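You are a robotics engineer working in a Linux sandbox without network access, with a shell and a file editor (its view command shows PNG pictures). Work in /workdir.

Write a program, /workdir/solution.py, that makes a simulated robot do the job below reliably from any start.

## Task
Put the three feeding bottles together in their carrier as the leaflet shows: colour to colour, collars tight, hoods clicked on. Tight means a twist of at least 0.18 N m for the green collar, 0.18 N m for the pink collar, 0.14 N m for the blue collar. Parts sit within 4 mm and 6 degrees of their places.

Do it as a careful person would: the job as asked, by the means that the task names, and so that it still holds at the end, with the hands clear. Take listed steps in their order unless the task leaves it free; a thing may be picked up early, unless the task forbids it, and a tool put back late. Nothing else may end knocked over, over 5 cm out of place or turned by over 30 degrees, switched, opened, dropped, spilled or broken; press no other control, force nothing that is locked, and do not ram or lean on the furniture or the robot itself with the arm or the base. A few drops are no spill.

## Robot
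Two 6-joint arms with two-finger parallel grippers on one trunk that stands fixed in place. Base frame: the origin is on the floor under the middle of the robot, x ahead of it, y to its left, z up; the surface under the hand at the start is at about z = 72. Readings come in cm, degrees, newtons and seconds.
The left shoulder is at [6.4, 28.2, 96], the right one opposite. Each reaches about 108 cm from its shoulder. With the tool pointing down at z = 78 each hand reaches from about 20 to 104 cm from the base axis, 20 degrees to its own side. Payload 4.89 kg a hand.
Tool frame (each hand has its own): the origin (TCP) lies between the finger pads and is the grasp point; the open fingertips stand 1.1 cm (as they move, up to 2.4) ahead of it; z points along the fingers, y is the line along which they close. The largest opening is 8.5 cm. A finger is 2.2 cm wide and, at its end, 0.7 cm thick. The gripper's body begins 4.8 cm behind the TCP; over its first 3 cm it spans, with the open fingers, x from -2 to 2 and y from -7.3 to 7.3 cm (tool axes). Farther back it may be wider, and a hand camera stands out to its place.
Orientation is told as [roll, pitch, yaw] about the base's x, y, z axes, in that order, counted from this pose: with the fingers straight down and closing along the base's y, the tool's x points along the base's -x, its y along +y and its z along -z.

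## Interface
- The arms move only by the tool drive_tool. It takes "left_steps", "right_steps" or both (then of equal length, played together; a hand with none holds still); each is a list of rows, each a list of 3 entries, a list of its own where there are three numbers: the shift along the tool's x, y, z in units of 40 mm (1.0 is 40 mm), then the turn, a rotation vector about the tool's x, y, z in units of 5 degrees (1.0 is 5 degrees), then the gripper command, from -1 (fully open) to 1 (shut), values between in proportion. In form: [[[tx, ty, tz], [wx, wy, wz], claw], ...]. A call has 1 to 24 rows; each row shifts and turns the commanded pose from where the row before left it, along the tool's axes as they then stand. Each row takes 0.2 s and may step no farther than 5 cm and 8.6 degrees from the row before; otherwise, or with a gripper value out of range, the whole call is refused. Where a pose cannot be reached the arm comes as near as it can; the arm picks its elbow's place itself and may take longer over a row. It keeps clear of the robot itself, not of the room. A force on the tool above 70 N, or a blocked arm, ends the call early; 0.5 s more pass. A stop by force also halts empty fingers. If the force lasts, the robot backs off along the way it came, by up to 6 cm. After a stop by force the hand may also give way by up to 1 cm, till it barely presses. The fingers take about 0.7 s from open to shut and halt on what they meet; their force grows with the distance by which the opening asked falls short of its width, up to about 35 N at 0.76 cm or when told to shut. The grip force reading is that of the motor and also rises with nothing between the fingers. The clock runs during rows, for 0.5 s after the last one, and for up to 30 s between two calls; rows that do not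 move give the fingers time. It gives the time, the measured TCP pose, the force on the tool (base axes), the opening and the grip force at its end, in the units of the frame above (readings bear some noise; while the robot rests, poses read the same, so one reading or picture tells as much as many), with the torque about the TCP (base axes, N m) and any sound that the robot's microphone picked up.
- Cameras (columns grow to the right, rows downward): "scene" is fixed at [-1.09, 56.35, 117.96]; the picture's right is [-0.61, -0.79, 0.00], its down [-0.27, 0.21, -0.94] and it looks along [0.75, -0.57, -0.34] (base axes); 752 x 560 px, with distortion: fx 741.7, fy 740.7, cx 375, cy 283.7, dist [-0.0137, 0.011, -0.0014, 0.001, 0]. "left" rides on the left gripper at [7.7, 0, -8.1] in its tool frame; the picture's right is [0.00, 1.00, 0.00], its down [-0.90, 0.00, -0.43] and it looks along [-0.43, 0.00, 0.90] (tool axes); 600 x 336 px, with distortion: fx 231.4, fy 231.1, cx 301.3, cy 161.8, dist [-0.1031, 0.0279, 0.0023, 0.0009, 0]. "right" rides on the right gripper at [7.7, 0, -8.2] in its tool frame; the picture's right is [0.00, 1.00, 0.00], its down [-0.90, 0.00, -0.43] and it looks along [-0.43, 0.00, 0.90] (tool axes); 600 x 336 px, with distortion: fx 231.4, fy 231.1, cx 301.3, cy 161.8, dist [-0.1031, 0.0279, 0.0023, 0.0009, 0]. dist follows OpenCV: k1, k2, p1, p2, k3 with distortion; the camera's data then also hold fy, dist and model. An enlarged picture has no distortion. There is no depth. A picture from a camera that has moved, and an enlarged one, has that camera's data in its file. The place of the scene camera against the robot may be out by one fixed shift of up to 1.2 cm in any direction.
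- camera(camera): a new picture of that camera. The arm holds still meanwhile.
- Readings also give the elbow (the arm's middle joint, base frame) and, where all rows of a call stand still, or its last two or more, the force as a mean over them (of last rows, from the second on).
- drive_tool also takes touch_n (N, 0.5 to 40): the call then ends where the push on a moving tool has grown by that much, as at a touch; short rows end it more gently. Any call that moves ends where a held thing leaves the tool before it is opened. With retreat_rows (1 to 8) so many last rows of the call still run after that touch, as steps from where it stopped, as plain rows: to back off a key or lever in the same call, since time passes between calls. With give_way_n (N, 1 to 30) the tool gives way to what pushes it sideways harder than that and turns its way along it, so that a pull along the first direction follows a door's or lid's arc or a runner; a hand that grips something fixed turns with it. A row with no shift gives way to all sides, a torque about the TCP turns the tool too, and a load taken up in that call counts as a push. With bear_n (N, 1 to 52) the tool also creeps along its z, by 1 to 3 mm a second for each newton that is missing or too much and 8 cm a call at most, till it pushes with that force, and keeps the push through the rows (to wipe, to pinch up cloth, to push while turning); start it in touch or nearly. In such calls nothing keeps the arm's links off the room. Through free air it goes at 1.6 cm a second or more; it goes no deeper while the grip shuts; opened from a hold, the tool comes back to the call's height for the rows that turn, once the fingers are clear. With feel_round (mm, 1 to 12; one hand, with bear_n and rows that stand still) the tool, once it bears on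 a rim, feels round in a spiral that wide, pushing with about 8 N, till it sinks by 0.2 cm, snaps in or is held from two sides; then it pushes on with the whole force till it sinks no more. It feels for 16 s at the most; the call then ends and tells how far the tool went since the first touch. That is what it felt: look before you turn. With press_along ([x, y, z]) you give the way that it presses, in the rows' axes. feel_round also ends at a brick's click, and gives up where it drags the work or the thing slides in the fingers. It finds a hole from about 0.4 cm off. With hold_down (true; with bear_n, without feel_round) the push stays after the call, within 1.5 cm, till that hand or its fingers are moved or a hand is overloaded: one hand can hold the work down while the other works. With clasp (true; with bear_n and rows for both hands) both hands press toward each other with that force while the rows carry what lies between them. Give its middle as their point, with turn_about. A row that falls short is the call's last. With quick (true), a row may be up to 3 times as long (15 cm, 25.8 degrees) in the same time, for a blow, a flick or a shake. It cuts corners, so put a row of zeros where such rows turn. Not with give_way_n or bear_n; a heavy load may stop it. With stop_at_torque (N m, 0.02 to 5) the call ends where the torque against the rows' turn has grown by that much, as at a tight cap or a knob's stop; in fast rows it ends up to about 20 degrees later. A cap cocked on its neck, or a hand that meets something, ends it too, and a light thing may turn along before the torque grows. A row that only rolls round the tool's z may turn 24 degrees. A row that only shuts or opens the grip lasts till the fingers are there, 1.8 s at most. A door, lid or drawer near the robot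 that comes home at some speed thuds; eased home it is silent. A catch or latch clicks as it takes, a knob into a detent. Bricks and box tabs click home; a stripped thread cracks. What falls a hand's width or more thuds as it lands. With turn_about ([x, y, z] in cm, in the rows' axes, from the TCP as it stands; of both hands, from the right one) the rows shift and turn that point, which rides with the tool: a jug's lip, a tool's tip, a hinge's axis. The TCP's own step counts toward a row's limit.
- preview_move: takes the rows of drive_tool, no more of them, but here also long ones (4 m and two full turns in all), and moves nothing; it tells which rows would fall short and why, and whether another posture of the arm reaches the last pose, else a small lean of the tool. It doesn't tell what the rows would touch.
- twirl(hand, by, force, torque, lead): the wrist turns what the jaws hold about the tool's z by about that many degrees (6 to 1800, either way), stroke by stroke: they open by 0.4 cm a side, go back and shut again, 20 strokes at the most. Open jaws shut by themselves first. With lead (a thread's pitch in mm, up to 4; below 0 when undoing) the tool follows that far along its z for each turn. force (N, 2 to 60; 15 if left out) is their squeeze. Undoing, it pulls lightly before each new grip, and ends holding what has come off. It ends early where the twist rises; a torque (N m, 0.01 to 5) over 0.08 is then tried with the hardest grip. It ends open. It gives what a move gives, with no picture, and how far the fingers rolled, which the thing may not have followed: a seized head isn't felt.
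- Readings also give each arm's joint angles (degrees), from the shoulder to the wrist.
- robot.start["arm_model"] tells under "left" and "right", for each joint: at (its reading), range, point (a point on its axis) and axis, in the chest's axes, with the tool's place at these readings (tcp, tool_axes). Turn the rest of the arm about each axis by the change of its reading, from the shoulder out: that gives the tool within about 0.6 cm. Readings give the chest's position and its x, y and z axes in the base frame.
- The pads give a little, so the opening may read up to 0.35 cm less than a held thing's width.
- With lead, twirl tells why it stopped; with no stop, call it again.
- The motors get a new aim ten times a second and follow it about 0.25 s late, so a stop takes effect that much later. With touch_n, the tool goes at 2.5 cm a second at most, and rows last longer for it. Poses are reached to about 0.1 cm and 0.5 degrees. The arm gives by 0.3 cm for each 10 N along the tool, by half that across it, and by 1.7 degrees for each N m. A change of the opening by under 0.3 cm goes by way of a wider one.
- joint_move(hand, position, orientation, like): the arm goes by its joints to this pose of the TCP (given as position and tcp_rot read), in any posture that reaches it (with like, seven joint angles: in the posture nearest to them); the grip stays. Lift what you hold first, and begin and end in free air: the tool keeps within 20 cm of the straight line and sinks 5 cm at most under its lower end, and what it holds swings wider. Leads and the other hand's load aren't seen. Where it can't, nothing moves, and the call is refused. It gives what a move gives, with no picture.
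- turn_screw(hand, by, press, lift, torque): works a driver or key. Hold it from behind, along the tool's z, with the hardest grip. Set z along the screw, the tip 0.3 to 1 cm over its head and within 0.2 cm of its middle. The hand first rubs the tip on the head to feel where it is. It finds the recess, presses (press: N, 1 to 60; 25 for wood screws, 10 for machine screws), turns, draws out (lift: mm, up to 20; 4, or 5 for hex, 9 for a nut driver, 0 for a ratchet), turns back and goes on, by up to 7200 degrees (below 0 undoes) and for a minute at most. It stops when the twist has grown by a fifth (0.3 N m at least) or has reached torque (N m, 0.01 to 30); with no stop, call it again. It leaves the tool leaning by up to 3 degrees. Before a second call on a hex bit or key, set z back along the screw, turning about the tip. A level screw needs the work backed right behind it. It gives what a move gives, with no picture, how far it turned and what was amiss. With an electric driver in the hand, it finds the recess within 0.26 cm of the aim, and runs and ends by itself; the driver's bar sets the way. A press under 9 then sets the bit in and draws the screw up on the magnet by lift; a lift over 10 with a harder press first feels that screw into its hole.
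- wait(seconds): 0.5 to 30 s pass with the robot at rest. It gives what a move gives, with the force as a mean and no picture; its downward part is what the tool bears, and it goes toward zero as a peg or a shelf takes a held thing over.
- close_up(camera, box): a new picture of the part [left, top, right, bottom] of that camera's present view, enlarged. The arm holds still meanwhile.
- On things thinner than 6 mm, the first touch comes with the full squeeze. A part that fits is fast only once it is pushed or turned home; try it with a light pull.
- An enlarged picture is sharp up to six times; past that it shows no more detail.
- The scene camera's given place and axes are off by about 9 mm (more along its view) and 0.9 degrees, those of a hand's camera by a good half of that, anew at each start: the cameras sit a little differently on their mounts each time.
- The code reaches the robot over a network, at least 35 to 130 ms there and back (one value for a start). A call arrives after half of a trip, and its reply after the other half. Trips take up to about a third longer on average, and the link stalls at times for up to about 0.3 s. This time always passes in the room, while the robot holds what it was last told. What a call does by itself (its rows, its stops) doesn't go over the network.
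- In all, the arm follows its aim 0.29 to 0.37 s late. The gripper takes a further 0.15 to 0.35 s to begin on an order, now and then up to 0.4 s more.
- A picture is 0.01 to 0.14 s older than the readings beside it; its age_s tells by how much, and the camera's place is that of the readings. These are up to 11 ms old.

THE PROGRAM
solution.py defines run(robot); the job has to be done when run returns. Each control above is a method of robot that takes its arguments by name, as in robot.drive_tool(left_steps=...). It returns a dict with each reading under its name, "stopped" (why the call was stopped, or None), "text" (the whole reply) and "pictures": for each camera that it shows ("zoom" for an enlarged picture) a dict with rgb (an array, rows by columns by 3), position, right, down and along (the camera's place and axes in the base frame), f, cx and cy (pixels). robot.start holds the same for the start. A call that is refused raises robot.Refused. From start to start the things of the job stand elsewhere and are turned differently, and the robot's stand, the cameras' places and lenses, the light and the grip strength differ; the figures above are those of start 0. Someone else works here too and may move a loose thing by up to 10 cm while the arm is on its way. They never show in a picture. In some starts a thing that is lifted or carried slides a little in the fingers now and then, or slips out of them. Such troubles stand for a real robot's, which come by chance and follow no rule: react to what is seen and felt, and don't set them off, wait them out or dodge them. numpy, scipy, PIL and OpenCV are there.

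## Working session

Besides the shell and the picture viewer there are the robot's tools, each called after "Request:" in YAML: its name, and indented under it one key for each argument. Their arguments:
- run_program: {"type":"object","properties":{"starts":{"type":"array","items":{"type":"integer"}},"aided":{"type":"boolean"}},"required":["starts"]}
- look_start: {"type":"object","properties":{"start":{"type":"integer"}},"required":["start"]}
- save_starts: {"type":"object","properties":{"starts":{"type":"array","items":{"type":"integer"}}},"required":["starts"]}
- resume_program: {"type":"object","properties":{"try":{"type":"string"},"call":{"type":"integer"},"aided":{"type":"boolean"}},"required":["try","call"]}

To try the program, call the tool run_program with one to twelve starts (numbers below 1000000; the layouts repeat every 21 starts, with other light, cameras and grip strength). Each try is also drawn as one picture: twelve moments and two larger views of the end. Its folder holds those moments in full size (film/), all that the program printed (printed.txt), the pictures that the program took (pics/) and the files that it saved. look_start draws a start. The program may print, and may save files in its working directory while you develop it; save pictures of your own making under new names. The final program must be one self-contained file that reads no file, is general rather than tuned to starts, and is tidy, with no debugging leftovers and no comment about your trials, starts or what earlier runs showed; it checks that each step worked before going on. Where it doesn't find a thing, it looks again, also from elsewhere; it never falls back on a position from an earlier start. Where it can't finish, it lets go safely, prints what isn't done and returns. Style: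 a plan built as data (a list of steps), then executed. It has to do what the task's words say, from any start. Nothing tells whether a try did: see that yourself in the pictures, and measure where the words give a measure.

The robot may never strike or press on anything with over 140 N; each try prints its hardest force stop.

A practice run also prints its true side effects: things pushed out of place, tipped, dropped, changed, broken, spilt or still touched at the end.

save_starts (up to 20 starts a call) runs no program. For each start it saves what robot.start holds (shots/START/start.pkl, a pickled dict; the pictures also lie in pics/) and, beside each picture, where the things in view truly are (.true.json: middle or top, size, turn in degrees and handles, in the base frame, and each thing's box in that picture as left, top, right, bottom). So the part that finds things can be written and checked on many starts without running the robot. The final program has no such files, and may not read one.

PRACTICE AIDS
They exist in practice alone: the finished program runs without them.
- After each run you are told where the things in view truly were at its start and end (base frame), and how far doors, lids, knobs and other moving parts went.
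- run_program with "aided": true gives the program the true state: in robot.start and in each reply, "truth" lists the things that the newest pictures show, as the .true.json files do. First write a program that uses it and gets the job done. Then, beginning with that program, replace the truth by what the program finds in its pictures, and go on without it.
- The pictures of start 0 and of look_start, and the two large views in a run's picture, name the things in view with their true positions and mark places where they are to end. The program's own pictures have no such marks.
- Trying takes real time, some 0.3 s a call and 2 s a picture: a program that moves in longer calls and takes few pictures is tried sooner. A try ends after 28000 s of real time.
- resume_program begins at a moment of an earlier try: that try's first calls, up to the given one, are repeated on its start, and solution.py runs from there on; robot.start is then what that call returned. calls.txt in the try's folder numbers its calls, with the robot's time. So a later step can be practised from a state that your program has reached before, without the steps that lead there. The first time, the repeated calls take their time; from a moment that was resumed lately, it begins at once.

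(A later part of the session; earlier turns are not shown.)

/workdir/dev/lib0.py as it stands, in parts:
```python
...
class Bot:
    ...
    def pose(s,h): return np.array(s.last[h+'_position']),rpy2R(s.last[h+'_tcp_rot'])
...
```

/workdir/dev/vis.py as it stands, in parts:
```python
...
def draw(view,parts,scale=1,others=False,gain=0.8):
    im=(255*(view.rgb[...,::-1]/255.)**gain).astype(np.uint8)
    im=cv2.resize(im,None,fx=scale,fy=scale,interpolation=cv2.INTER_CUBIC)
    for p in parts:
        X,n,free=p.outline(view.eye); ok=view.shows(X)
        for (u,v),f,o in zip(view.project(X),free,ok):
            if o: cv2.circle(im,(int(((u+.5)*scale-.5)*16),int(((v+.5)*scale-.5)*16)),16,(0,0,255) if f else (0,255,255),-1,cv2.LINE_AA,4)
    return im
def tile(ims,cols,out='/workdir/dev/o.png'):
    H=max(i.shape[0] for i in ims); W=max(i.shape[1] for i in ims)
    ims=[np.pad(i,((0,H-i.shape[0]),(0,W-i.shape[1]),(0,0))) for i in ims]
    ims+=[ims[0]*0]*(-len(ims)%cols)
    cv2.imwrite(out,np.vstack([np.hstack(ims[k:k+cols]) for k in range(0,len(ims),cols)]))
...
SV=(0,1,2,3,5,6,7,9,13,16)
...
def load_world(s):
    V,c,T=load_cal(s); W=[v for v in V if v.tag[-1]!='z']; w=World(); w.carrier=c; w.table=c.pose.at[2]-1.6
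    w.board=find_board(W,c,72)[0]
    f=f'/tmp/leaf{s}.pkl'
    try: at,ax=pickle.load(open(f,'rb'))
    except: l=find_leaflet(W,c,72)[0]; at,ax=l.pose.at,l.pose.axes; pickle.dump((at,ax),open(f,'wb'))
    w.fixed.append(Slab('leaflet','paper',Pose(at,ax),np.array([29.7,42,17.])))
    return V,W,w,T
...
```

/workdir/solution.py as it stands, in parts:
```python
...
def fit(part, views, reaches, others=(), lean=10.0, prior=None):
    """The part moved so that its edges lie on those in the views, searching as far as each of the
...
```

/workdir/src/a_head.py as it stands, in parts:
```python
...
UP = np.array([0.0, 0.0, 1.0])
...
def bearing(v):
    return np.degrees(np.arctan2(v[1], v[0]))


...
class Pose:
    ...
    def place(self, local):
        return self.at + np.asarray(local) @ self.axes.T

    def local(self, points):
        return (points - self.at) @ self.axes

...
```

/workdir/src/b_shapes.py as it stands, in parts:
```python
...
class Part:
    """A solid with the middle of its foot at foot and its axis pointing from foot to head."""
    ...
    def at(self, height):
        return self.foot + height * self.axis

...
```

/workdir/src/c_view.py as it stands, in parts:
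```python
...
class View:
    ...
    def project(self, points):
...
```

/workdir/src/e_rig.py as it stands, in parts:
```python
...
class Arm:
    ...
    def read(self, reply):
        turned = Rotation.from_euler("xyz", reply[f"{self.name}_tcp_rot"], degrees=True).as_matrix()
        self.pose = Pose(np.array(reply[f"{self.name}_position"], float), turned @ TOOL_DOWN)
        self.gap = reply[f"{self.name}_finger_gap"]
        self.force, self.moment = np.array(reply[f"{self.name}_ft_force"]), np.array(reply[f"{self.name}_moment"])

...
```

```bash
cd /workdir && cat src/f_find.py src/g_detect.py
```

```text
# ---------------------------------------------------------------- finding the fixtures

def level_grid(low, high, z, cell):
    x, y = np.meshgrid(np.arange(low[0], high[0], cell), np.arange(low[1], high[1], cell), indexing="ij")
    return np.stack([x, y, np.full_like(x, z)], -1)


def peaks(score, count, width):
    """The indices of the highest local maxima."""
    found = np.argwhere(score == ndimage.maximum_filter(score, width))
    return [tuple(index) for index in found[np.argsort(-score[tuple(found.T)])[:count]]]


def spot_carrier(view, table):
    """Where the carrier may stand, by the rows of three colour marks in the picture."""
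    grid = level_grid((20, -60), (105, 60), table + Carrier.RISE, 0.3)
    colours, seen = view.sample(grid), view.shows(grid)
    marks = {}
    for colour in COLOURS:
        tint = colours @ np.array(TINTS[colour], np.float32)
        contrast = cv2.GaussianBlur(tint, None, 1.5) - cv2.morphologyEx(tint, cv2.MORPH_OPEN, np.ones((11, 11)))
        contrast = np.where(seen, cv2.GaussianBlur(contrast, None, 1.5), 0)
        marks[colour] = [grid[index] for index in peaks(contrast, 15, 9) if contrast[index] > 0.15]
    for order in permutations(COLOURS):
        for first, middle, last in product(*(marks[colour] for colour in order)):
            if abs(apart(first, last) - 2 * Carrier.PITCH) < 1.3 and apart(middle, (first + last) / 2) < 0.7:
                axes = turn(UP, bearing(first - last) - 90)
                yield Carrier(Pose((first + middle + last) / 3 + Carrier.MARKS * axes[:, 0], axes), order)


def fit_carrier(carrier, views, reaches, others=(), mounts=(), table=None):
    """The carrier moved to lie on its edges in the views, and how well it does. The mounts given are
    calibrated along with it; its height then follows the pictures too, starting from the table's."""
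    score = 0.0
    for reach in reaches:
        cups = list(carrier.cups.values())
        features = carrier.dots + (cups if reach < 0.6 else [])
        edges = [Edges(feature, view, reach, [thing for thing in (*cups, *others) if thing is not feature])
                 for view in views for feature in features if view.shows(feature.foot[None])[0]]
        edges, slopes = [e for e in edges if e.count > 8], []
        if not edges:
            return carrier, 0.0
        for e in edges:
            camera = -np.c_[e.normals @ e.view.axes, np.cross(e.points - e.view.eye, e.normals) @ e.view.axes]
            slopes.append(np.column_stack([e.normals, np.cross(e.points - carrier.pose.at, e.normals) @ UP]
                                          + [camera * (mount is e.view.mount) for mount in mounts]))
        tolerances = np.r_[50, 50, 0.3 if mounts else 1e-3, 5, [0.5, 0.5, 0.5, 0.01, 0.01, 0.01] * len(mounts)]
        wrong = np.concatenate([[0, 0, carrier.pose.at[2] - table - Carrier.RISE if mounts else 0, 0]]
                               + [np.r_[mount.shift, mount.turn] for mount in mounts])
        change, score = best_change(edges, slopes, tolerances, np.diag(tolerances ** -2.0), -wrong / tolerances ** 2,
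                                    search=False, widths=(6, 4, 2, 1) if reach > 0.4 else (2, 1.5, 1))
        carrier = replace(carrier, pose=Pose(carrier.pose.at + change[:3], turn(UP, np.degrees(change[3])) @ carrier.pose.axes))
        for mount, step in zip(mounts, change[4:].reshape(-1, 6)):
            mount.shift, mount.turn = mount.shift + step[:3], mount.turn + step[3:]
        for view in views:
            view.update()
    return carrier, score


def find_carrier(views, table):
    """The carrier as the clearest of the views shows it, or None. In doubt, its marks face the robot."""
    found = [fit_carrier(guess, [view], (1.0, 0.5)) for view in views for guess in spot_carrier(view, table)
             if view.shows(np.array([cup.middle for cup in guess.cups.values()])).all()]
    carrier, score = max(found, key=lambda each: each[1] + 0.05 * each[0].pose.axes[0, 0], default=(None, 0))
    return carrier if score > 0.45 else None


def fit_slab(slab, views, reaches):
    """The slab slid and turned on the table to lie on its edges in the views, and how well it does."""
    for reach in reaches:
        edges = [e for e in (Edges(slab, view, reach) for view in views) if e.count > 4]
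        if not edges:
            return slab, 0.0
        slopes = [np.c_[e.normals[:, :2], np.cross(e.points - slab.pose.at, e.normals) @ UP] for e in edges]
        change, score = best_change(edges, slopes, np.array([0.5, 0.5, 0.015]) * reach, np.zeros((3, 3)))
        pose = slab.pose.turned(turn(UP, np.degrees(change[2])), slab.pose.at).shifted([*change[:2], 0])
        slab = replace(slab, pose=pose)
    return slab, score


def find_board(views, carrier, table):
    """The draining board that the carrier stands on, and its pegs."""
    guess = Slab("board", "slate", Pose(carrier.pose.place([-6.0, 0, -0.6]), carrier.pose.axes), np.array([30.0, 74.0, 1.0]))
    board, score = fit_slab(guess, views, (8, 3, 1.5, 0.8))
    patch = board.pose.place(level_grid((-14, -36), (14, 36), 0, 1.5).reshape(1, -1, 3))
    for mount in {view.mount for view in views}:
        mount.grey = np.median(np.concatenate([view.sample(patch)[view.shows(patch)] for view in views if view.mount is mount]), axis=0)
    return board, score


def find_leaflet(views, carrier, table):
    """The leaflet, which leans back behind the carrier."""
    leaning = carrier.pose.axes @ turn([0, 1, 0], -63.2)
    guesses = [Slab("leaflet", "paper", Pose(carrier.pose.place([x, y, 13.25 - Carrier.RISE]), leaning), np.array([29.7, 42.0, 0.2]))
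               for x, y in product((19, 27), (-24, -12, 0, 12, 24))]
    return max((fit_slab(guess, views, (10, 5, 2.5, 1.2)) for guess in guesses), key=lambda each: each[1])


# ---------------------------------------------------------------- finding the parts

# The tilts, in degrees from upright, at which each kind of part can rest on a level surface.
RESTS = {"bottle": (0, 90, 180), "hood": (0, 94, 180), "collar": (0, 90, 180), "teat": (0, 108, 180), "tube": (0, 79, 180)}


class ColourVolume:
    """How much each place over the table looks like each colour, on average over the views."""
    CELL = 0.5

    def __init__(self, views, low, high, colours, known):
        self.low = np.array(low, float)
        grid = np.stack(np.meshgrid(*(np.arange(a, b, self.CELL) for a, b in zip(low, high)), indexing="ij"), -1)
        self.points = grid.astype(np.float32)
        self.shares, count = {colour: np.zeros(grid.shape[:3], np.float32) for colour in colours}, 0.3
        for view in views:
            rows, columns, seen = view.locate(self.points)
            count = count + seen
            for colour, share in self.shares.items():
                share += view.coloured(colour)[rows, columns] * seen
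        for share in self.shares.values():
            share /= np.maximum(count, min(len(views), 3))
        for thing in known:
            self.remove(thing)

    def remove(self, thing):
        """Takes out what a known thing accounts for."""
        first, last = (np.maximum((thing.middle + sign * (thing.size + 1) - self.low) / self.CELL, 0).astype(int) for sign in (-1, 1))
        box = tuple(slice(a, b + 1) for a, b in zip(first, last))
        taken = thing.distance(self.points[box]) < 0.6
        for share in self.shares.values():
            share[box][taken] = 0

    def guesses(self, kind, colour, world, count):
        """The resting poses in which a part would best be filled with its colour."""
        share, ground = self.shares[colour], world.ground(self.points[:, :, 0])
        spots = np.argwhere(ndimage.maximum_filter(share.max(axis=2) > 0.5, 7))
        found = []
        for tilt in RESTS[kind] if len(spots) else ():
            for direction in range(0, 360, 15 if 0 < tilt < 180 else 360):
                axis = turn(heading(direction), tilt) @ UP
                part = Part(kind, colour, -axis * SOLIDS[kind].height / 2, axis)
                points = part.surface(0.8)
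                rise = -points[:, 2].min()
                points = points[np.linspace(0, len(points) - 1, 40).astype(int)] * [0.85, 0.85, 1]
                bases = np.c_[spots, (ground[tuple(spots.T)] + rise - self.low[2]) / self.CELL]
                index = np.clip(np.rint(bases[:, None] + points / self.CELL).astype(int), 0, np.array(share.shape) - 1)
                fill = np.zeros(share.shape[:2])
                fill[tuple(spots.T)] = share[tuple(np.moveaxis(index, -1, 0))].mean(axis=1)
                for spot in peaks(fill, count, 9):
                    middle = [*self.points[spot][0, :2], ground[spot] + rise]
                    found.append(replace(part, foot=part.foot + middle, score=fill[spot] + 0.05 * (tilt == 0)))
        chosen = []
        for part in sorted(found, key=lambda part: -part.score):
            if part.score > 0.3 and not any(apart(part.middle, other.middle) < 2.5 and part.axis @ other.axis > 0.75 for other in chosen):
                chosen.append(part)
        return chosen[:count]


def resting(world):
    """A prior for fit: the part's lowest point lies on the table or the board."""
    def prior(part):
        points = part.surface(0.4)
        ground = world.ground(points)
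        lowest = np.argmin(points[:, 2] - ground)
        return [(UP, points[lowest], ground[lowest], 0.1)]
    return prior


def filled(part, views, others=()):
    """How much of what the views show of the part has its colour."""
    points = part.surface(0.8)
    points = part.at((points - part.foot) @ part.axis[:, None]) * 0.2 + points * 0.8
    shares = []
    for view in views:
        rows, columns, seen = view.locate(points)
        for other in others:
            seen[seen] = ~other.hides(points[seen], view.eye)
        shares.append(view.coloured(part.colour)[rows[seen], columns[seen]])
    shares = np.concatenate(shares)
    return shares.mean() if len(shares) else 0.0


def detect(wanted, views, world, low, high):
    """Finds the wanted (kind, colour) pairs in the box from low to high, as far as they are there."""
    volume = ColourVolume(views, (*low, world.table + 0.25), (*high, world.table + 13), {colour for _, colour in wanted}, world.things())
    found = []
    for kind, colour in sorted(set(wanted), key=lambda pair: (list(RESTS).index(pair[0]), pair)):
        count = wanted.count((kind, colour))
        others = [thing for thing in world.things() + found if isinstance(thing, Part)]
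        fits = []
        for guess in volume.guesses(kind, colour, world, 4 + 4 * count):
            near = [other for other in others if apart(other.middle, guess.middle) < 20]
            part = fit(guess, views, (1.2, 0.7, 0.4), near, lean=14, prior=resting(world))
            part.fill = filled(part, views, near)
            fits.append(part)
        DEBUG.append(fits)
        for part in sorted(fits, key=lambda part: -part.score * part.fill):
            surface = part.surface()
            if count and part.score * part.fill > 0.2 and all(other.distance(surface).min() > -0.1 for other in found):
                found.append(part)
                volume.remove(part)
                count -= 1
    return found


DEBUG = []
```

```bash
cd /workdir && cat dev/e7.py dev/mock.py dev/vis.py dev/c6.py dev/mk.sh
```

```text
import pickle,time
def run(robot):
    w=World(); rig=Rig(robot,w); data=[]; O=[]; T={}
    def tr(r):
        for t in r.get('truth') or []: T[(t['name'],tuple(np.round(t['centre'],0)))]=t
    tr(robot.start)
    cam,cu=robot.camera,robot.close_up
    class P:
        def __getattr__(s,k): return getattr(robot,k)
        def camera(s,**k): r=cam(**k); tr(r); s.pic=r['pictures'][k['camera']]; return r
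        def close_up(s,**k): r=cu(**k); s.pic=r['pictures']['zoom']; return r
    rig.robot=P()
    def shot(arm,tag,*a):
        v=rig.look(arm,*a); pic=dict(rig.robot.pic); pic['rgb']=cv2.imencode('.png',pic['rgb'])[1]
        data.append(dict(hand=arm.name,pic=pic,pose=(arm.pose.at,arm.pose.axes),gap=arm.gap,tag=tag)); return v
    w.fixed.append(Slab('x','grey',Pose(np.array([70,0,99.]),np.eye(3)),np.array([90,160,27.])))
    c=None
    for arm,x,y in ((rig.arms[0],54,4),(rig.arms[0],68,-6),(rig.arms[1],45,-10),(rig.arms[1],62,10)):
        rig.view_from(arm,np.array([x,y,115.]),np.array([x+8,y,73.]),0); c=find_carrier([shot(arm,'O')],72)
        if c: break
    print(x,c.pose.at.round(1)); c=c.pose.at; w.fixed.pop()
    w.fixed.append(Slab('x','grey',Pose(np.array([60,0,83.]),np.eye(3)),np.array([80,140,10.])))
    w.fixed.append(Slab('x','grey',Pose(c+[28,0,98.5-73.6],np.eye(3)),np.array([20,140,30.])))
    for arm in rig.arms:
        s=SIDE[arm.name]
        for tag,eye,tg,yaw in (('S2',(-22,s*40,38),(-8,s*36,0),0),('S3',(3,s*42,36),(0,s*36,0),0),('S4',(3,s*14,38),(-2,s*14,0),0),('S1',(-22,s*12,38),(-8,s*14,0),0),
                ('C1',(-3,s*12,25),(-3,0,0),-s*90),('C3',(-22,0,24),(-2,0,0),0),('C4',(-4,0,26),(-3,0,0),0),('C2',(-6,-s*9,25),(-2,0,0),s*70)):
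            try: rig.view_from(arm,c+eye,c+tg,yaw)
            except Trouble as e: print(tag,e); continue
            shot(arm,tag)
            if tag not in('S2','S3'):
                for k in (-1,0,1): v=shot(arm,tag+'z',c+[-1.5,8.2*k,1.5],5)
    pickle.dump(dict(data=data,truth=list(T.values())),open('survey.pkl','wb'))
import pickle,json,glob,numpy as np
from scipy.spatial.transform import Rotation as Rot
R0=np.diag([-1.,1,-1])
def all_truth(s):
    T={}
    for f in glob.glob(f'/workdir/shots/{s}/pics/*.true.json'):
        for t in json.load(open(f))['things']: T[(t['name'],tuple(t['centre']))]=t
    return list(T.values())
class Mock:
    def __init__(s,n):
        s.start=pickle.load(open(f'/workdir/shots/{n}/start.pkl','rb')); s.start['truth']=all_truth(n); s.r=dict(s.start); s.calls=0; s.t=0
        s.P={h:(np.array(s.r[h+'_position']),Rot.from_euler('xyz',s.r[h+'_tcp_rot'],degrees=True).as_matrix()@R0) for h in('left','right')}
    def drive_tool(s,**k):
        s.calls+=1
        for h in('left','right'):
            rows=k.get(h+'_steps') or []
            assert len(rows)<=24
            for sh,tw,g in rows:
                assert np.linalg.norm(sh)*4<=5 and (np.linalg.norm(tw)*5<=8.6 or (abs(tw[2])*5<=24 and np.hypot(*tw[:2])<1e-6)) and -1<=g<=1
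                p,R=s.P[h]; s.P[h]=(p+R@sh*4,R@Rot.from_rotvec(np.array(tw)*5,degrees=True).as_matrix()); s.r[h+'_finger_gap']=(1-g)*4.25; s.t+=0.2
            s.r[h+'_position']=s.P[h][0].tolist(); s.r[h+'_tcp_rot']=Rot.from_matrix(s.P[h][1]@R0).as_euler('xyz',degrees=True).tolist()
        s.t+=.6; s.r['time']=s.t; return dict(s.r)
    def camera(s,camera): return dict(pictures=s.start['pictures'])
    def close_up(s,camera,box):
        assert 0<=box[0]<box[2]<=600 and 0<=box[1]<box[3]<=336,box
        return dict(pictures={'zoom':s.start['pictures'][camera]})
import glob,pickle,json,sys,time
for f in sorted(glob.glob('/workdir/src/*.py')): exec(compile(open(f).read(),f,'exec'))
def draw(view,parts,scale=1,others=False,gain=0.8):
    im=(255*(view.rgb[...,::-1]/255.)**gain).astype(np.uint8)
    im=cv2.resize(im,None,fx=scale,fy=scale,interpolation=cv2.INTER_CUBIC)
    for p in parts:
        X,n,free=p.outline(view.eye); ok=view.shows(X)
        for (u,v),f,o in zip(view.project(X),free,ok):
            if o: cv2.circle(im,(int(((u+.5)*scale-.5)*16),int(((v+.5)*scale-.5)*16)),16,(0,0,255) if f else (0,255,255),-1,cv2.LINE_AA,4)
    return im
def tile(ims,cols,out='/workdir/dev/o.png'):
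    H=max(i.shape[0] for i in ims); W=max(i.shape[1] for i in ims)
    ims=[np.pad(i,((0,H-i.shape[0]),(0,W-i.shape[1]),(0,0))) for i in ims]
    ims+=[ims[0]*0]*(-len(ims)%cols)
    cv2.imwrite(out,np.vstack([np.hstack(ims[k:k+cols]) for k in range(0,len(ims),cols)]))
np.set_printoptions(precision=3,suppress=True,linewidth=170)
def truth_parts(T):
    out=[]
    for t in T:
        n=t['name']; k={'bottle':'bottle','tube':'tube','teat':'teat','collar':'collar','hood':'hood'}.get(n.split()[-1])
        if not k: continue
        c={'tube':'white','teat':'amber'}.get(k,n.split()[0])
        p=Part(k,c,np.array(t['centre'])-[0,0,SOLIDS[k].height/2]); p.t=t
        if t['tilt']==0: p.foot[2]=t['foot_top_z'][0]
        out.append(p)
    return out
def load_survey(s):
    f=sorted(glob.glob(f'/workdir/runs/01[1-3]_start{s}/survey.pkl'))[-1]; D=pickle.load(open(f,'rb')); M={h:Mount() for h in HANDS}; V=[]
    st=pickle.load(open(f'/workdir/shots/{s}/start.pkl','rb')); off={h:st['pictures'][h]['position']-Arm(h,st).pose.place(CAMERA.at) for h in HANDS}
    for d in D['data']:
        p=dict(d['pic']); p['rgb']=cv2.imdecode(p['rgb'],1); v=View(p,M[d['hand']],Pose(*d['pose']).shifted(-off[d['hand']]),d['gap']); v.tag=d['tag']; v.hand=d['hand']; V.append(v)
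    T={(t['name'],tuple(np.round(t['centre']))):t for t in D['truth']}
    for f in glob.glob(f'/workdir/shots/{s}/pics/*.true.json'):
        for t in json.load(open(f))['things']: T[(t['name'],tuple(np.round(t['centre'])))]=t
    return V,M,list(T.values())
SV=(0,1,2,3,5,6,7,9,13,16)
def load_cal(s):
    V,M,T=load_survey(s); m,at,ax=pickle.load(open('/workdir/dev/mounts.pkl','rb'))[s]
    for h in HANDS: M[h].shift,M[h].turn=m[h]
    for v in V: v.update()
    return V,Carrier(Pose(at,ax),COLOURS),T
def load_world(s):
    V,c,T=load_cal(s); W=[v for v in V if v.tag[-1]!='z']; w=World(); w.carrier=c; w.table=c.pose.at[2]-1.6
    w.board=find_board(W,c,72)[0]
    f=f'/tmp/leaf{s}.pkl'
    try: at,ax=pickle.load(open(f,'rb'))
    except: l=find_leaflet(W,c,72)[0]; at,ax=l.pose.at,l.pose.axes; pickle.dump((at,ax),open(f,'wb'))
    w.fixed.append(Slab('leaflet','paper',Pose(at,ax),np.array([29.7,42,17.])))
    return V,W,w,T
WANT=[(k,c) for k in('bottle','collar','hood') for c in COLOURS]+[('teat','amber'),('tube','white')]*3
def match(p,T):
    n=p.kind if p.kind in('teat','tube') else p.colour
    C=[t for t in T if n in t['name'] and t['name'].split()[-1]==p.kind]
    return min(C,key=lambda t:apart(np.array(t['centre']),p.middle))
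exec(open('/workdir/dev/vis.py').read())
for s in map(int,sys.argv[1:]):
    V,W,w,T=load_world(s); W=[v for v in W if v.tag[0]=='S']; t=time.time(); DEBUG.clear(); c=w.carrier.pose.at
    P=detect(WANT,W,w,c[:2]+[-30,-58],c[:2]+[26,58]); print(s,len(P),round(time.time()-t,1))
    for p in P:
        t=match(p,T); e=p.middle-t['centre']; F=[f for f in DEBUG if p in f][0]
        alt=max([f.score*f.fill for f in F if all(apart(f.middle,q.middle)>.7 or f.axis@q.axis<.95 for q in P if q.kind==p.kind)],default=0)
        if np.abs(e).max()>0.2 or abs(p.tilt-t['tilt'])>4 or alt>0.7*p.score*p.fill or p.score*p.fill<0.3: print('  ',p.name,e.round(2),round(p.tilt),t['tilt'],'sc %.2f fill %.2f alt %.2f'%(p.score,p.fill,alt))
    print('   ',' '.join('%.2f'%(p.score*p.fill) for p in P))
#!/bin/bash
# mk.sh [extra files]: solution.py = src/*.py + extras
cd /workdir; cat src/*.py "$@" > solution.py; python -c "import ast;ast.parse(open('solution.py').read())" && wc -l solution.py
```

```bash
cd /workdir && head -c 5000 dev/lay.txt; ls runs; cat dev/mt.py
```

```text
== 0 16 [63.21, 30.32, 101.94] [64.38, -23.7, 104.13] [0.0, 0.0, 0.0] [ -1.09  56.35 117.96]
   green feeding  [82.6, 19.9, 78.6] [5.2, 5.2, 11.2] 83.0  [73.0, 84.2]
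   pink feeding b [55.8, 9.8, 78.6] [5.2, 5.2, 11.2] -91.0  [73.0, 84.2]
   blue feeding b [54.2, 2.5, 78.6] [5.2, 5.2, 11.2] -173.0  [73.0, 84.2]
   bottle carrier [73.9, -3.0, 74.9] [27.0, 10.3, 3.8] -90.0  [73.0, 76.8]
   green collar   [63.7, -1.7, 74.0] [5.1, 5.1, 2.0] -62.0  [73.0, 75.0]
   pink collar    [52.3, -33.3, 73.7] [5.1, 5.1, 2.0] -177.0 TILT 16 [72.0, 75.4]
   blue collar    [68.7, -25.0, 74.0] [5.1, 5.1, 2.0] 150.0  [73.0, 75.0]
   green hood     [79.7, -31.0, 75.5] [5.1, 5.1, 5.0] -24.0  [73.0, 78.0]
   pink hood      [59.8, -44.6, 74.5] [5.1, 5.1, 5.0] 59.0  [72.0, 77.0]
   blue hood      [77.2, -22.6, 75.5] [5.1, 5.1, 5.0] -29.0  [73.0, 78.0]
   teat           [66.7, 25.9, 75.0] [3.6, 3.6, 4.0] -141.0  [73.0, 77.0]
   teat           [50.3, -23.6, 74.0] [3.6, 3.6, 4.0] -12.0  [72.0, 76.0]
   teat           [54.8, 17.5, 75.0] [3.6, 3.6, 4.0] 16.0  [73.0, 77.0]
   vent tube      [52.2, 24.6, 76.3] [3.6, 3.6, 8.7] -26.0  [72.0, 80.7]
   vent tube      [77.4, 36.1, 76.3] [3.6, 3.6, 8.7] 42.0  [72.0, 80.7]
   vent tube      [73.9, 17.5, 74.2] [3.6, 3.6, 8.7] -30.0 TILT 79 [70.8, 77.5]
== 1 16 [58.15, 20.62, 106.03] [63.94, -35.35, 104.12] [0.0, 0.0, 0.0] [ 14.93  74.45 113.26]
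   grey draining  [63.5, -3.0, 74.7] [74.0, 30.0, 5.5] -90.0  [72.0, 77.5]
   green feeding  [76.8, 22.3, 78.6] [5.2, 5.2, 11.2] -108.0  [73.0, 84.2]
   pink feeding b [61.5, 37.1, 77.6] [5.2, 5.2, 11.2] 124.0  [72.0, 83.2]
   blue feeding b [65.4, 15.0, 78.6] [5.2, 5.2, 11.2] 76.0  [73.0, 84.2]
   green collar   [65.2, -43.0, 73.0] [5.1, 5.1, 2.0] 98.0  [72.0, 74.0]
   pink collar    [72.4, -21.3, 74.0] [5.1, 5.1, 2.0] -178.0  [73.0, 75.0]
   blue collar    [48.6, -5.0, 74.0] [5.1, 5.1, 2.0] -75.0  [73.0, 75.0]
   green hood     [75.5, -30.7, 75.5] [5.1, 5.1, 5.0] 57.0  [73.0, 78.0]
   pink hood      [72.4, -42.7, 75.0] [5.1, 5.1, 5.0] -88.0 TILT 12 [72.0, 78.0]
   blue hood      [57.1, -36.0, 75.5] [5.1, 5.1, 5.0] -21.0  [73.0, 78.0]
   teat           [70.0, 23.6, 75.0] [3.6, 3.6, 4.0] 88.0  [73.0, 77.0]
   teat           [46.4, 16.7, 74.5] [3.6, 3.6, 4.0] 133.0 TILT 17 [71.8, 77.2]
   teat           [60.0, -5.8, 75.0] [3.6, 3.6, 4.0] -28.0  [73.0, 77.0]
   vent tube      [71.3, 37.0, 76.3] [3.6, 3.6, 8.7] -11.0  [72.0, 80.7]
   vent tube      [62.9, 27.2, 74.2] [3.6, 3.6, 8.7] 14.0 TILT 79 [70.8, 77.5]
   vent tube      [51.6, 6.9, 74.2] [3.6, 3.6, 8.7] 41.0 TILT 79 [71.1, 77.3]
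== 2 16 [59.25, 28.32, 100.98] [65.84, -19.13, 104.07] [0.0, 0.0, 0.0] [ -5.5   74.06 127.3 ]
   green feeding  [67.4, 21.0, 78.6] [5.2, 5.2, 11.2] -107.0  [73.0, 84.2]
   pink feeding b [43.8, 32.8, 78.6] [5.2, 5.2, 11.2] -109.0  [73.0, 84.2]
   blue feeding b [66.6, 47.5, 74.6] [5.2, 5.2, 11.2] 173.0 TILT 90 [71.6, 77.6]
   bottle carrier [63.9, 2.0, 74.9] [27.0, 10.3, 3.8] -90.0  [73.0, 76.8]
   green collar   [69.2, -33.5, 74.0] [5.1, 5.1, 2.0] -127.0  [73.0, 75.0]
   pink collar    [41.7, -6.6, 73.6] [5.1, 5.1, 2.0] -174.0 TILT 14 [71.9, 75.2]
   blue collar    [41.5, 17.5, 73.6] [5.1, 5.1, 2.0] -121.0 TILT 13 [71.8, 75.3]
   green hood     [47.9, -39.6, 74.5] [5.1, 5.1, 5.0] -114.0  [72.0, 77.0]
   pink hood      [41.0, -26.2, 75.0] [5.1, 5.1, 5.0] -164.0 TILT 13 [71.8, 78.2]
   blue hood      [72.4, -24.7, 75.5] [5.1, 5.1, 5.0] 178.0  [73.0, 78.0]
   teat           [72.7, 12.3, 75.0] [3.6, 3.6, 4.0] -15.0  [73.0, 77.0]
   teat           [47.9, -13.2, 75.0] [3.6, 3.6, 4.0] 126.0  [73.0, 77.0]
   teat           [61.7, -22.1, 75.0] [3.6, 3.6, 4.0] 15.0  [73.0, 77.0]
   vent tube      [40.6, 4.8, 76.3] [3.6, 3.6, 8.7] 27.0  [72.0, 80.7]
   vent tube      [48.6, 10.4, 74.2] [3.6, 3.6, 8.7] -6.0 TILT 79 [70.9, 77.5]
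   vent tube      [56.2, 31.1, 74.2] [3.6, 3.6, 8.7] -72.0 TILT 79 [70.8, 77.5]
== 3 16 [54.39, 13.53, 104.87] [53.48, -36.3, 100.02] [0.0, 0.0, 0.0] [ 18.11 -98.75 114.7 ]
   green feeding  [62.3, 19.8, 78.6] [5.2, 5.2, 11.2] 98.0  [73.0, 84.2]
   pink feeding b [38.2, -4.2, 78.6] [5.2, 5.2, 11.2] 167.0  [73.0, 84.2]
   blue feeding b [43.9, 28.9, 77.6] [5.2, 5.2, 11.2] 175.0  [72.0, 83.2]
   green collar   [39.4, -13.4, 74.0] [5.1, 5.1, 2.0] -82.0  [73.0, 75.0]
   pink collar    [32.4, -45.1, 73.7] [5.1, 5.1, 2.0] -121.0 TILT 17 [71.7, 75.7]
   blue collar    [40.5, -24.2, 74.0] [5.1, 5.1, 2.0] 135.0  [73.0, 75.0]
   green hood     [42.5, -53.0, 75.0] [5.1, 5.1, 5.0] 94.0 TILT 12 [71.9, 78.1]
   pink hood      [53.6, -53.6, 74.5] [5.1, 5.1, 5.0] 129.0  [72.0, 77.0]
   blue hood      [57.1, -32.0, 75.5] [5.1, 5.1, 5.0] 98.0  [73.0, 78.0]
   bottle leaflet [78.5, -21.2, 85.3] [42.0, 19.3, 26.5] -90.0  [72.0, 98.5]
   teat           [30.9, -20.4, 74.0] [3.6, 3.6, 4.0] 62.0  [72.0, 76.0]
   teat           [64.7, -19.0, 74.7] [3.6, 3.6, 4.0] 172.0 TILT 31 [71.9, 77.4]
   teat           [31.6, 5.6, 74.5] [3.6, 3.6, 4.0] 147.0 TILT 19 [71.8, 77.2]
   vent tube      [57.3,002_start0
003_start0
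004_start0
005_start0
006_start0
007_start0
008_start0
009_start0
010_start0
010_start1
010_start2
010_start3
010_start4
010_start5
010_start6
010_start7
010_start8
010_start9
011_start0
011_start3
012_start0
013_start1
013_start13
013_start16
013_start2
013_start5
013_start6
013_start7
013_start9
import sys,cv2,numpy as np
# usage: mt.py out cols width files...
out,cols,w=sys.argv[1],int(sys.argv[2]),int(sys.argv[3])
ims=[]
for f in sys.argv[4:]:
    im=cv2.imread(f); h=int(im.shape[0]*w/im.shape[1]); im=cv2.resize(im,(w,h),interpolation=cv2.INTER_AREA)
    cv2.putText(im,f.split('/')[-1][:-4],(3,14),0,0.45,(0,255,255),1); ims.append(im)
rows=[]
for k in range(0,len(ims),cols):
    r=ims[k:k+cols]; H=max(i.shape[0] for i in r)
    r=[np.pad(i,((0,H-i.shape[0]),(0,0),(0,0))) for i in r]+[np.zeros((H,w,3),np.uint8)]*(cols-len(r))
    rows.append(np.hstack(r))
cv2.imwrite(out,np.vstack(rows))
```

```bash
cd /workdir && cat > dev/c8.py <<'E'
exec(open('/workdir/dev/vis.py').read())
s=int(sys.argv[1]); V,W,w,T=load_world(s)
tile([draw(v,[],1.3) for v in W if v.tag in sys.argv[2].split(',')],2)
E
python dev/c8.py 5 S1,S3,S4
```

```text
(no output)
```

View /workdir/dev/o.png

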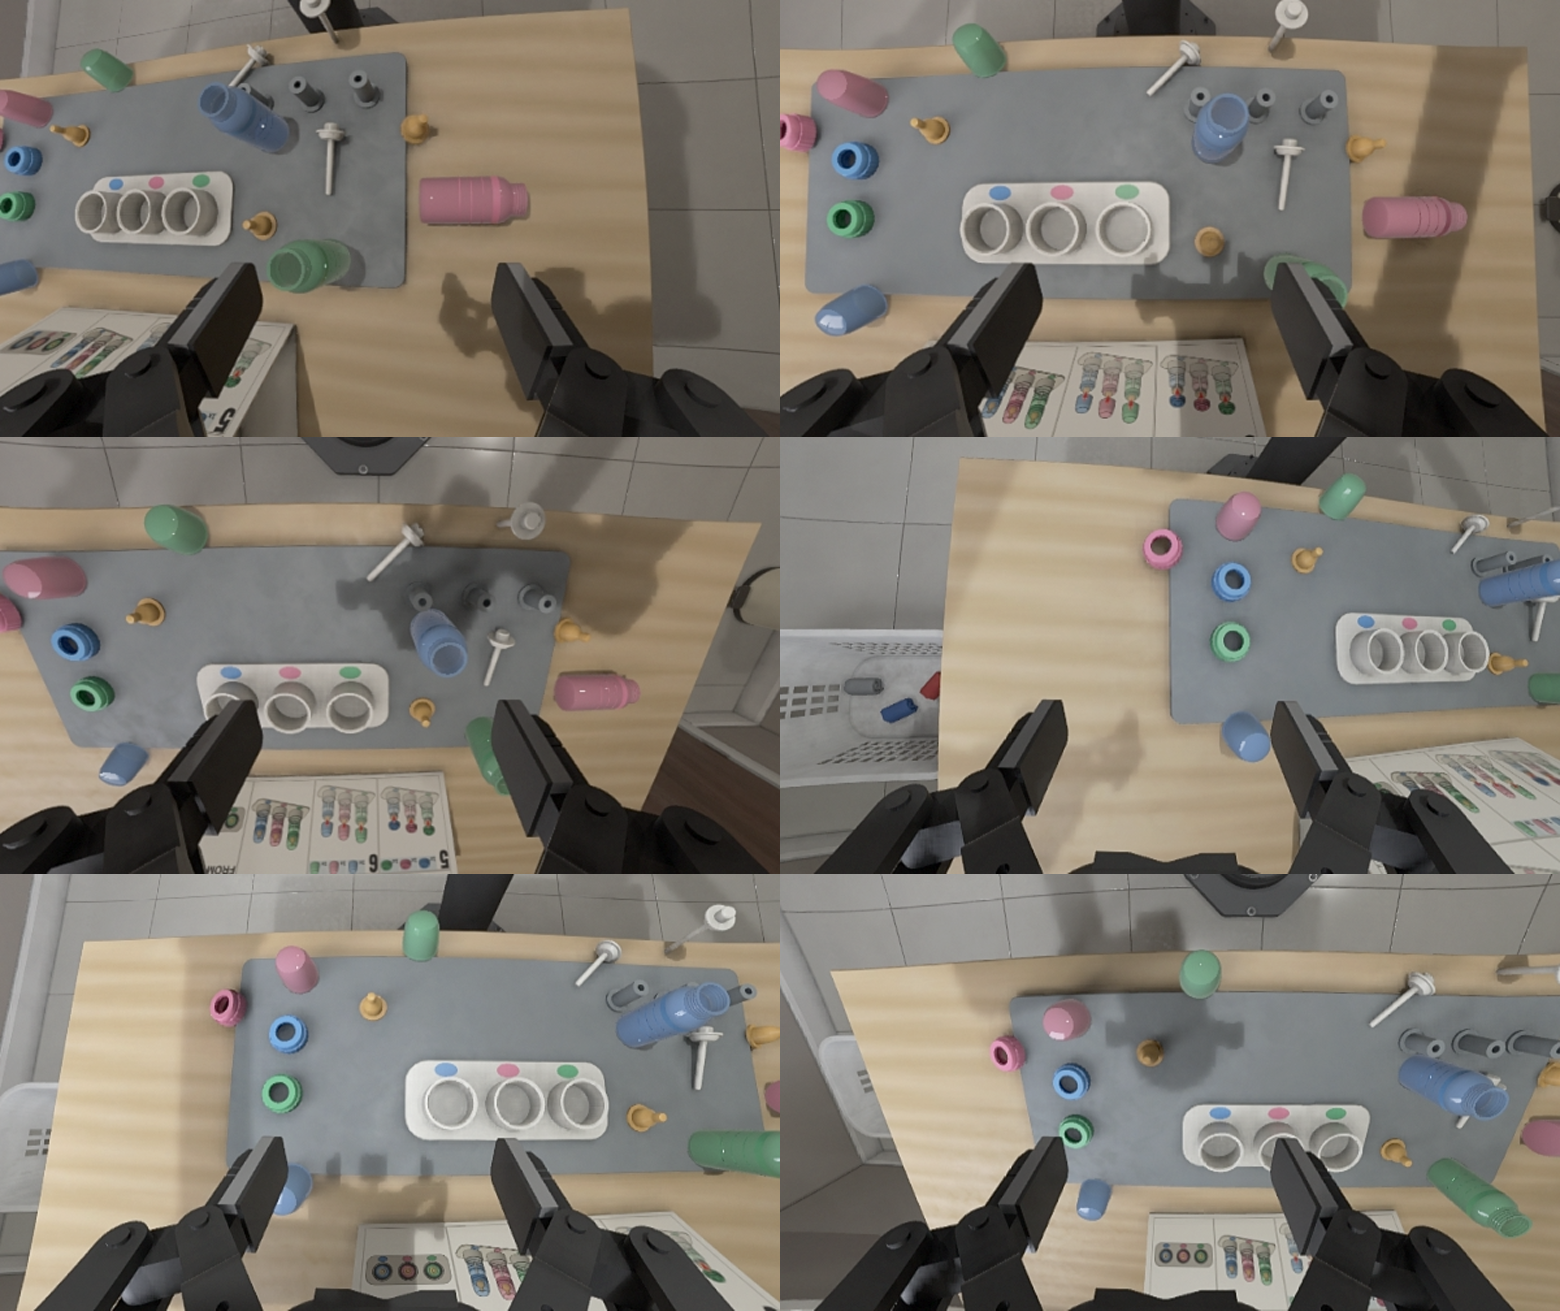

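```bash
cd /workdir && cat > dev/c9.py <<'E'
exec(open('/workdir/dev/vis.py').read())
ims=[]
for s in SV:
    V,W,w,T=load_world(s); b=w.board.pose; out=[]
    for y in (15,23,31):
        p=Part('peg','grey',b.place([-8.6,y,0]))
        p=fit(p,W,(2,1.2,.6,.4),lean=0.1,prior=lambda p:[(UP,p.foot,b.at[2],.03)])
        out.append(np.r_[b.local(p.foot)[:2],p.score])
    print(s,np.round(out,2).ravel(), (b.at-w.carrier.pose.at).round(2), round(bearing(b.axes[:,0]),2))
    if s in(0,5):
        for v in W:
            if v.tag in('C1','S4','C3') and v.hand=='left':
                P=[Part('peg','grey',b.place([o[0],o[1],0])) for o in out]
                u=v.project(P[1].middle); im=draw(v,P,4); x,y=np.clip((u*4).astype(int),[260,180],[2400-260,1344-180]); ims.append(im[y-180:y+180,x-260:x+260])
tile(ims,3)
E
python dev/c9.py
```

```text
0 [-8.95 16.75  0.47 -9.01 24.23  0.46 -8.96 31.75  0.5 ] [-6.03  0.04 -0.6 ] -0.03
1 [-8.93 16.83  0.44 -8.9  24.32  0.47 -8.87 31.82  0.48] [-6.01 -0.03 -0.6 ] -0.09
2 [-9.18 16.8   0.39 -8.71 24.53  0.43 -8.74 32.1   0.46] [-6.01  0.07 -0.6 ] 0.04
3 [-9.07 17.16  0.41 -8.76 24.49  0.46 -8.8  32.08  0.48] [-6.03  0.05 -0.6 ] -0.02
5 [-8.82 17.14  0.44 -8.82 24.68  0.41 -8.78 32.15  0.42] [-6.02  0.02 -0.6 ] 0.06
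6 [-8.86 17.19  0.39 -8.73 24.53  0.44 -8.85 31.82  0.48] [-6.06 -0.03 -0.6 ] 0.28
7 [-9.03 16.83  0.47 -9.19 24.5   0.48 -9.   31.75  0.52] [-6.02 -0.02 -0.6 ] -0.04
9 [-9.18 16.88  0.41 -8.79 24.42  0.43 -8.79 32.08  0.46] [-6.01 -0.   -0.6 ] -0.02
13 [-9.16 16.88  0.41 -8.72 24.46  0.43 -8.73 31.9   0.46] [-6.02  0.   -0.6 ] 0.0
16 [-9.04 16.87  0.47 -8.97 24.33  0.49 -8.91 31.79  0.5 ] [-6.03 -0.01 -0.6 ] 0.04
```

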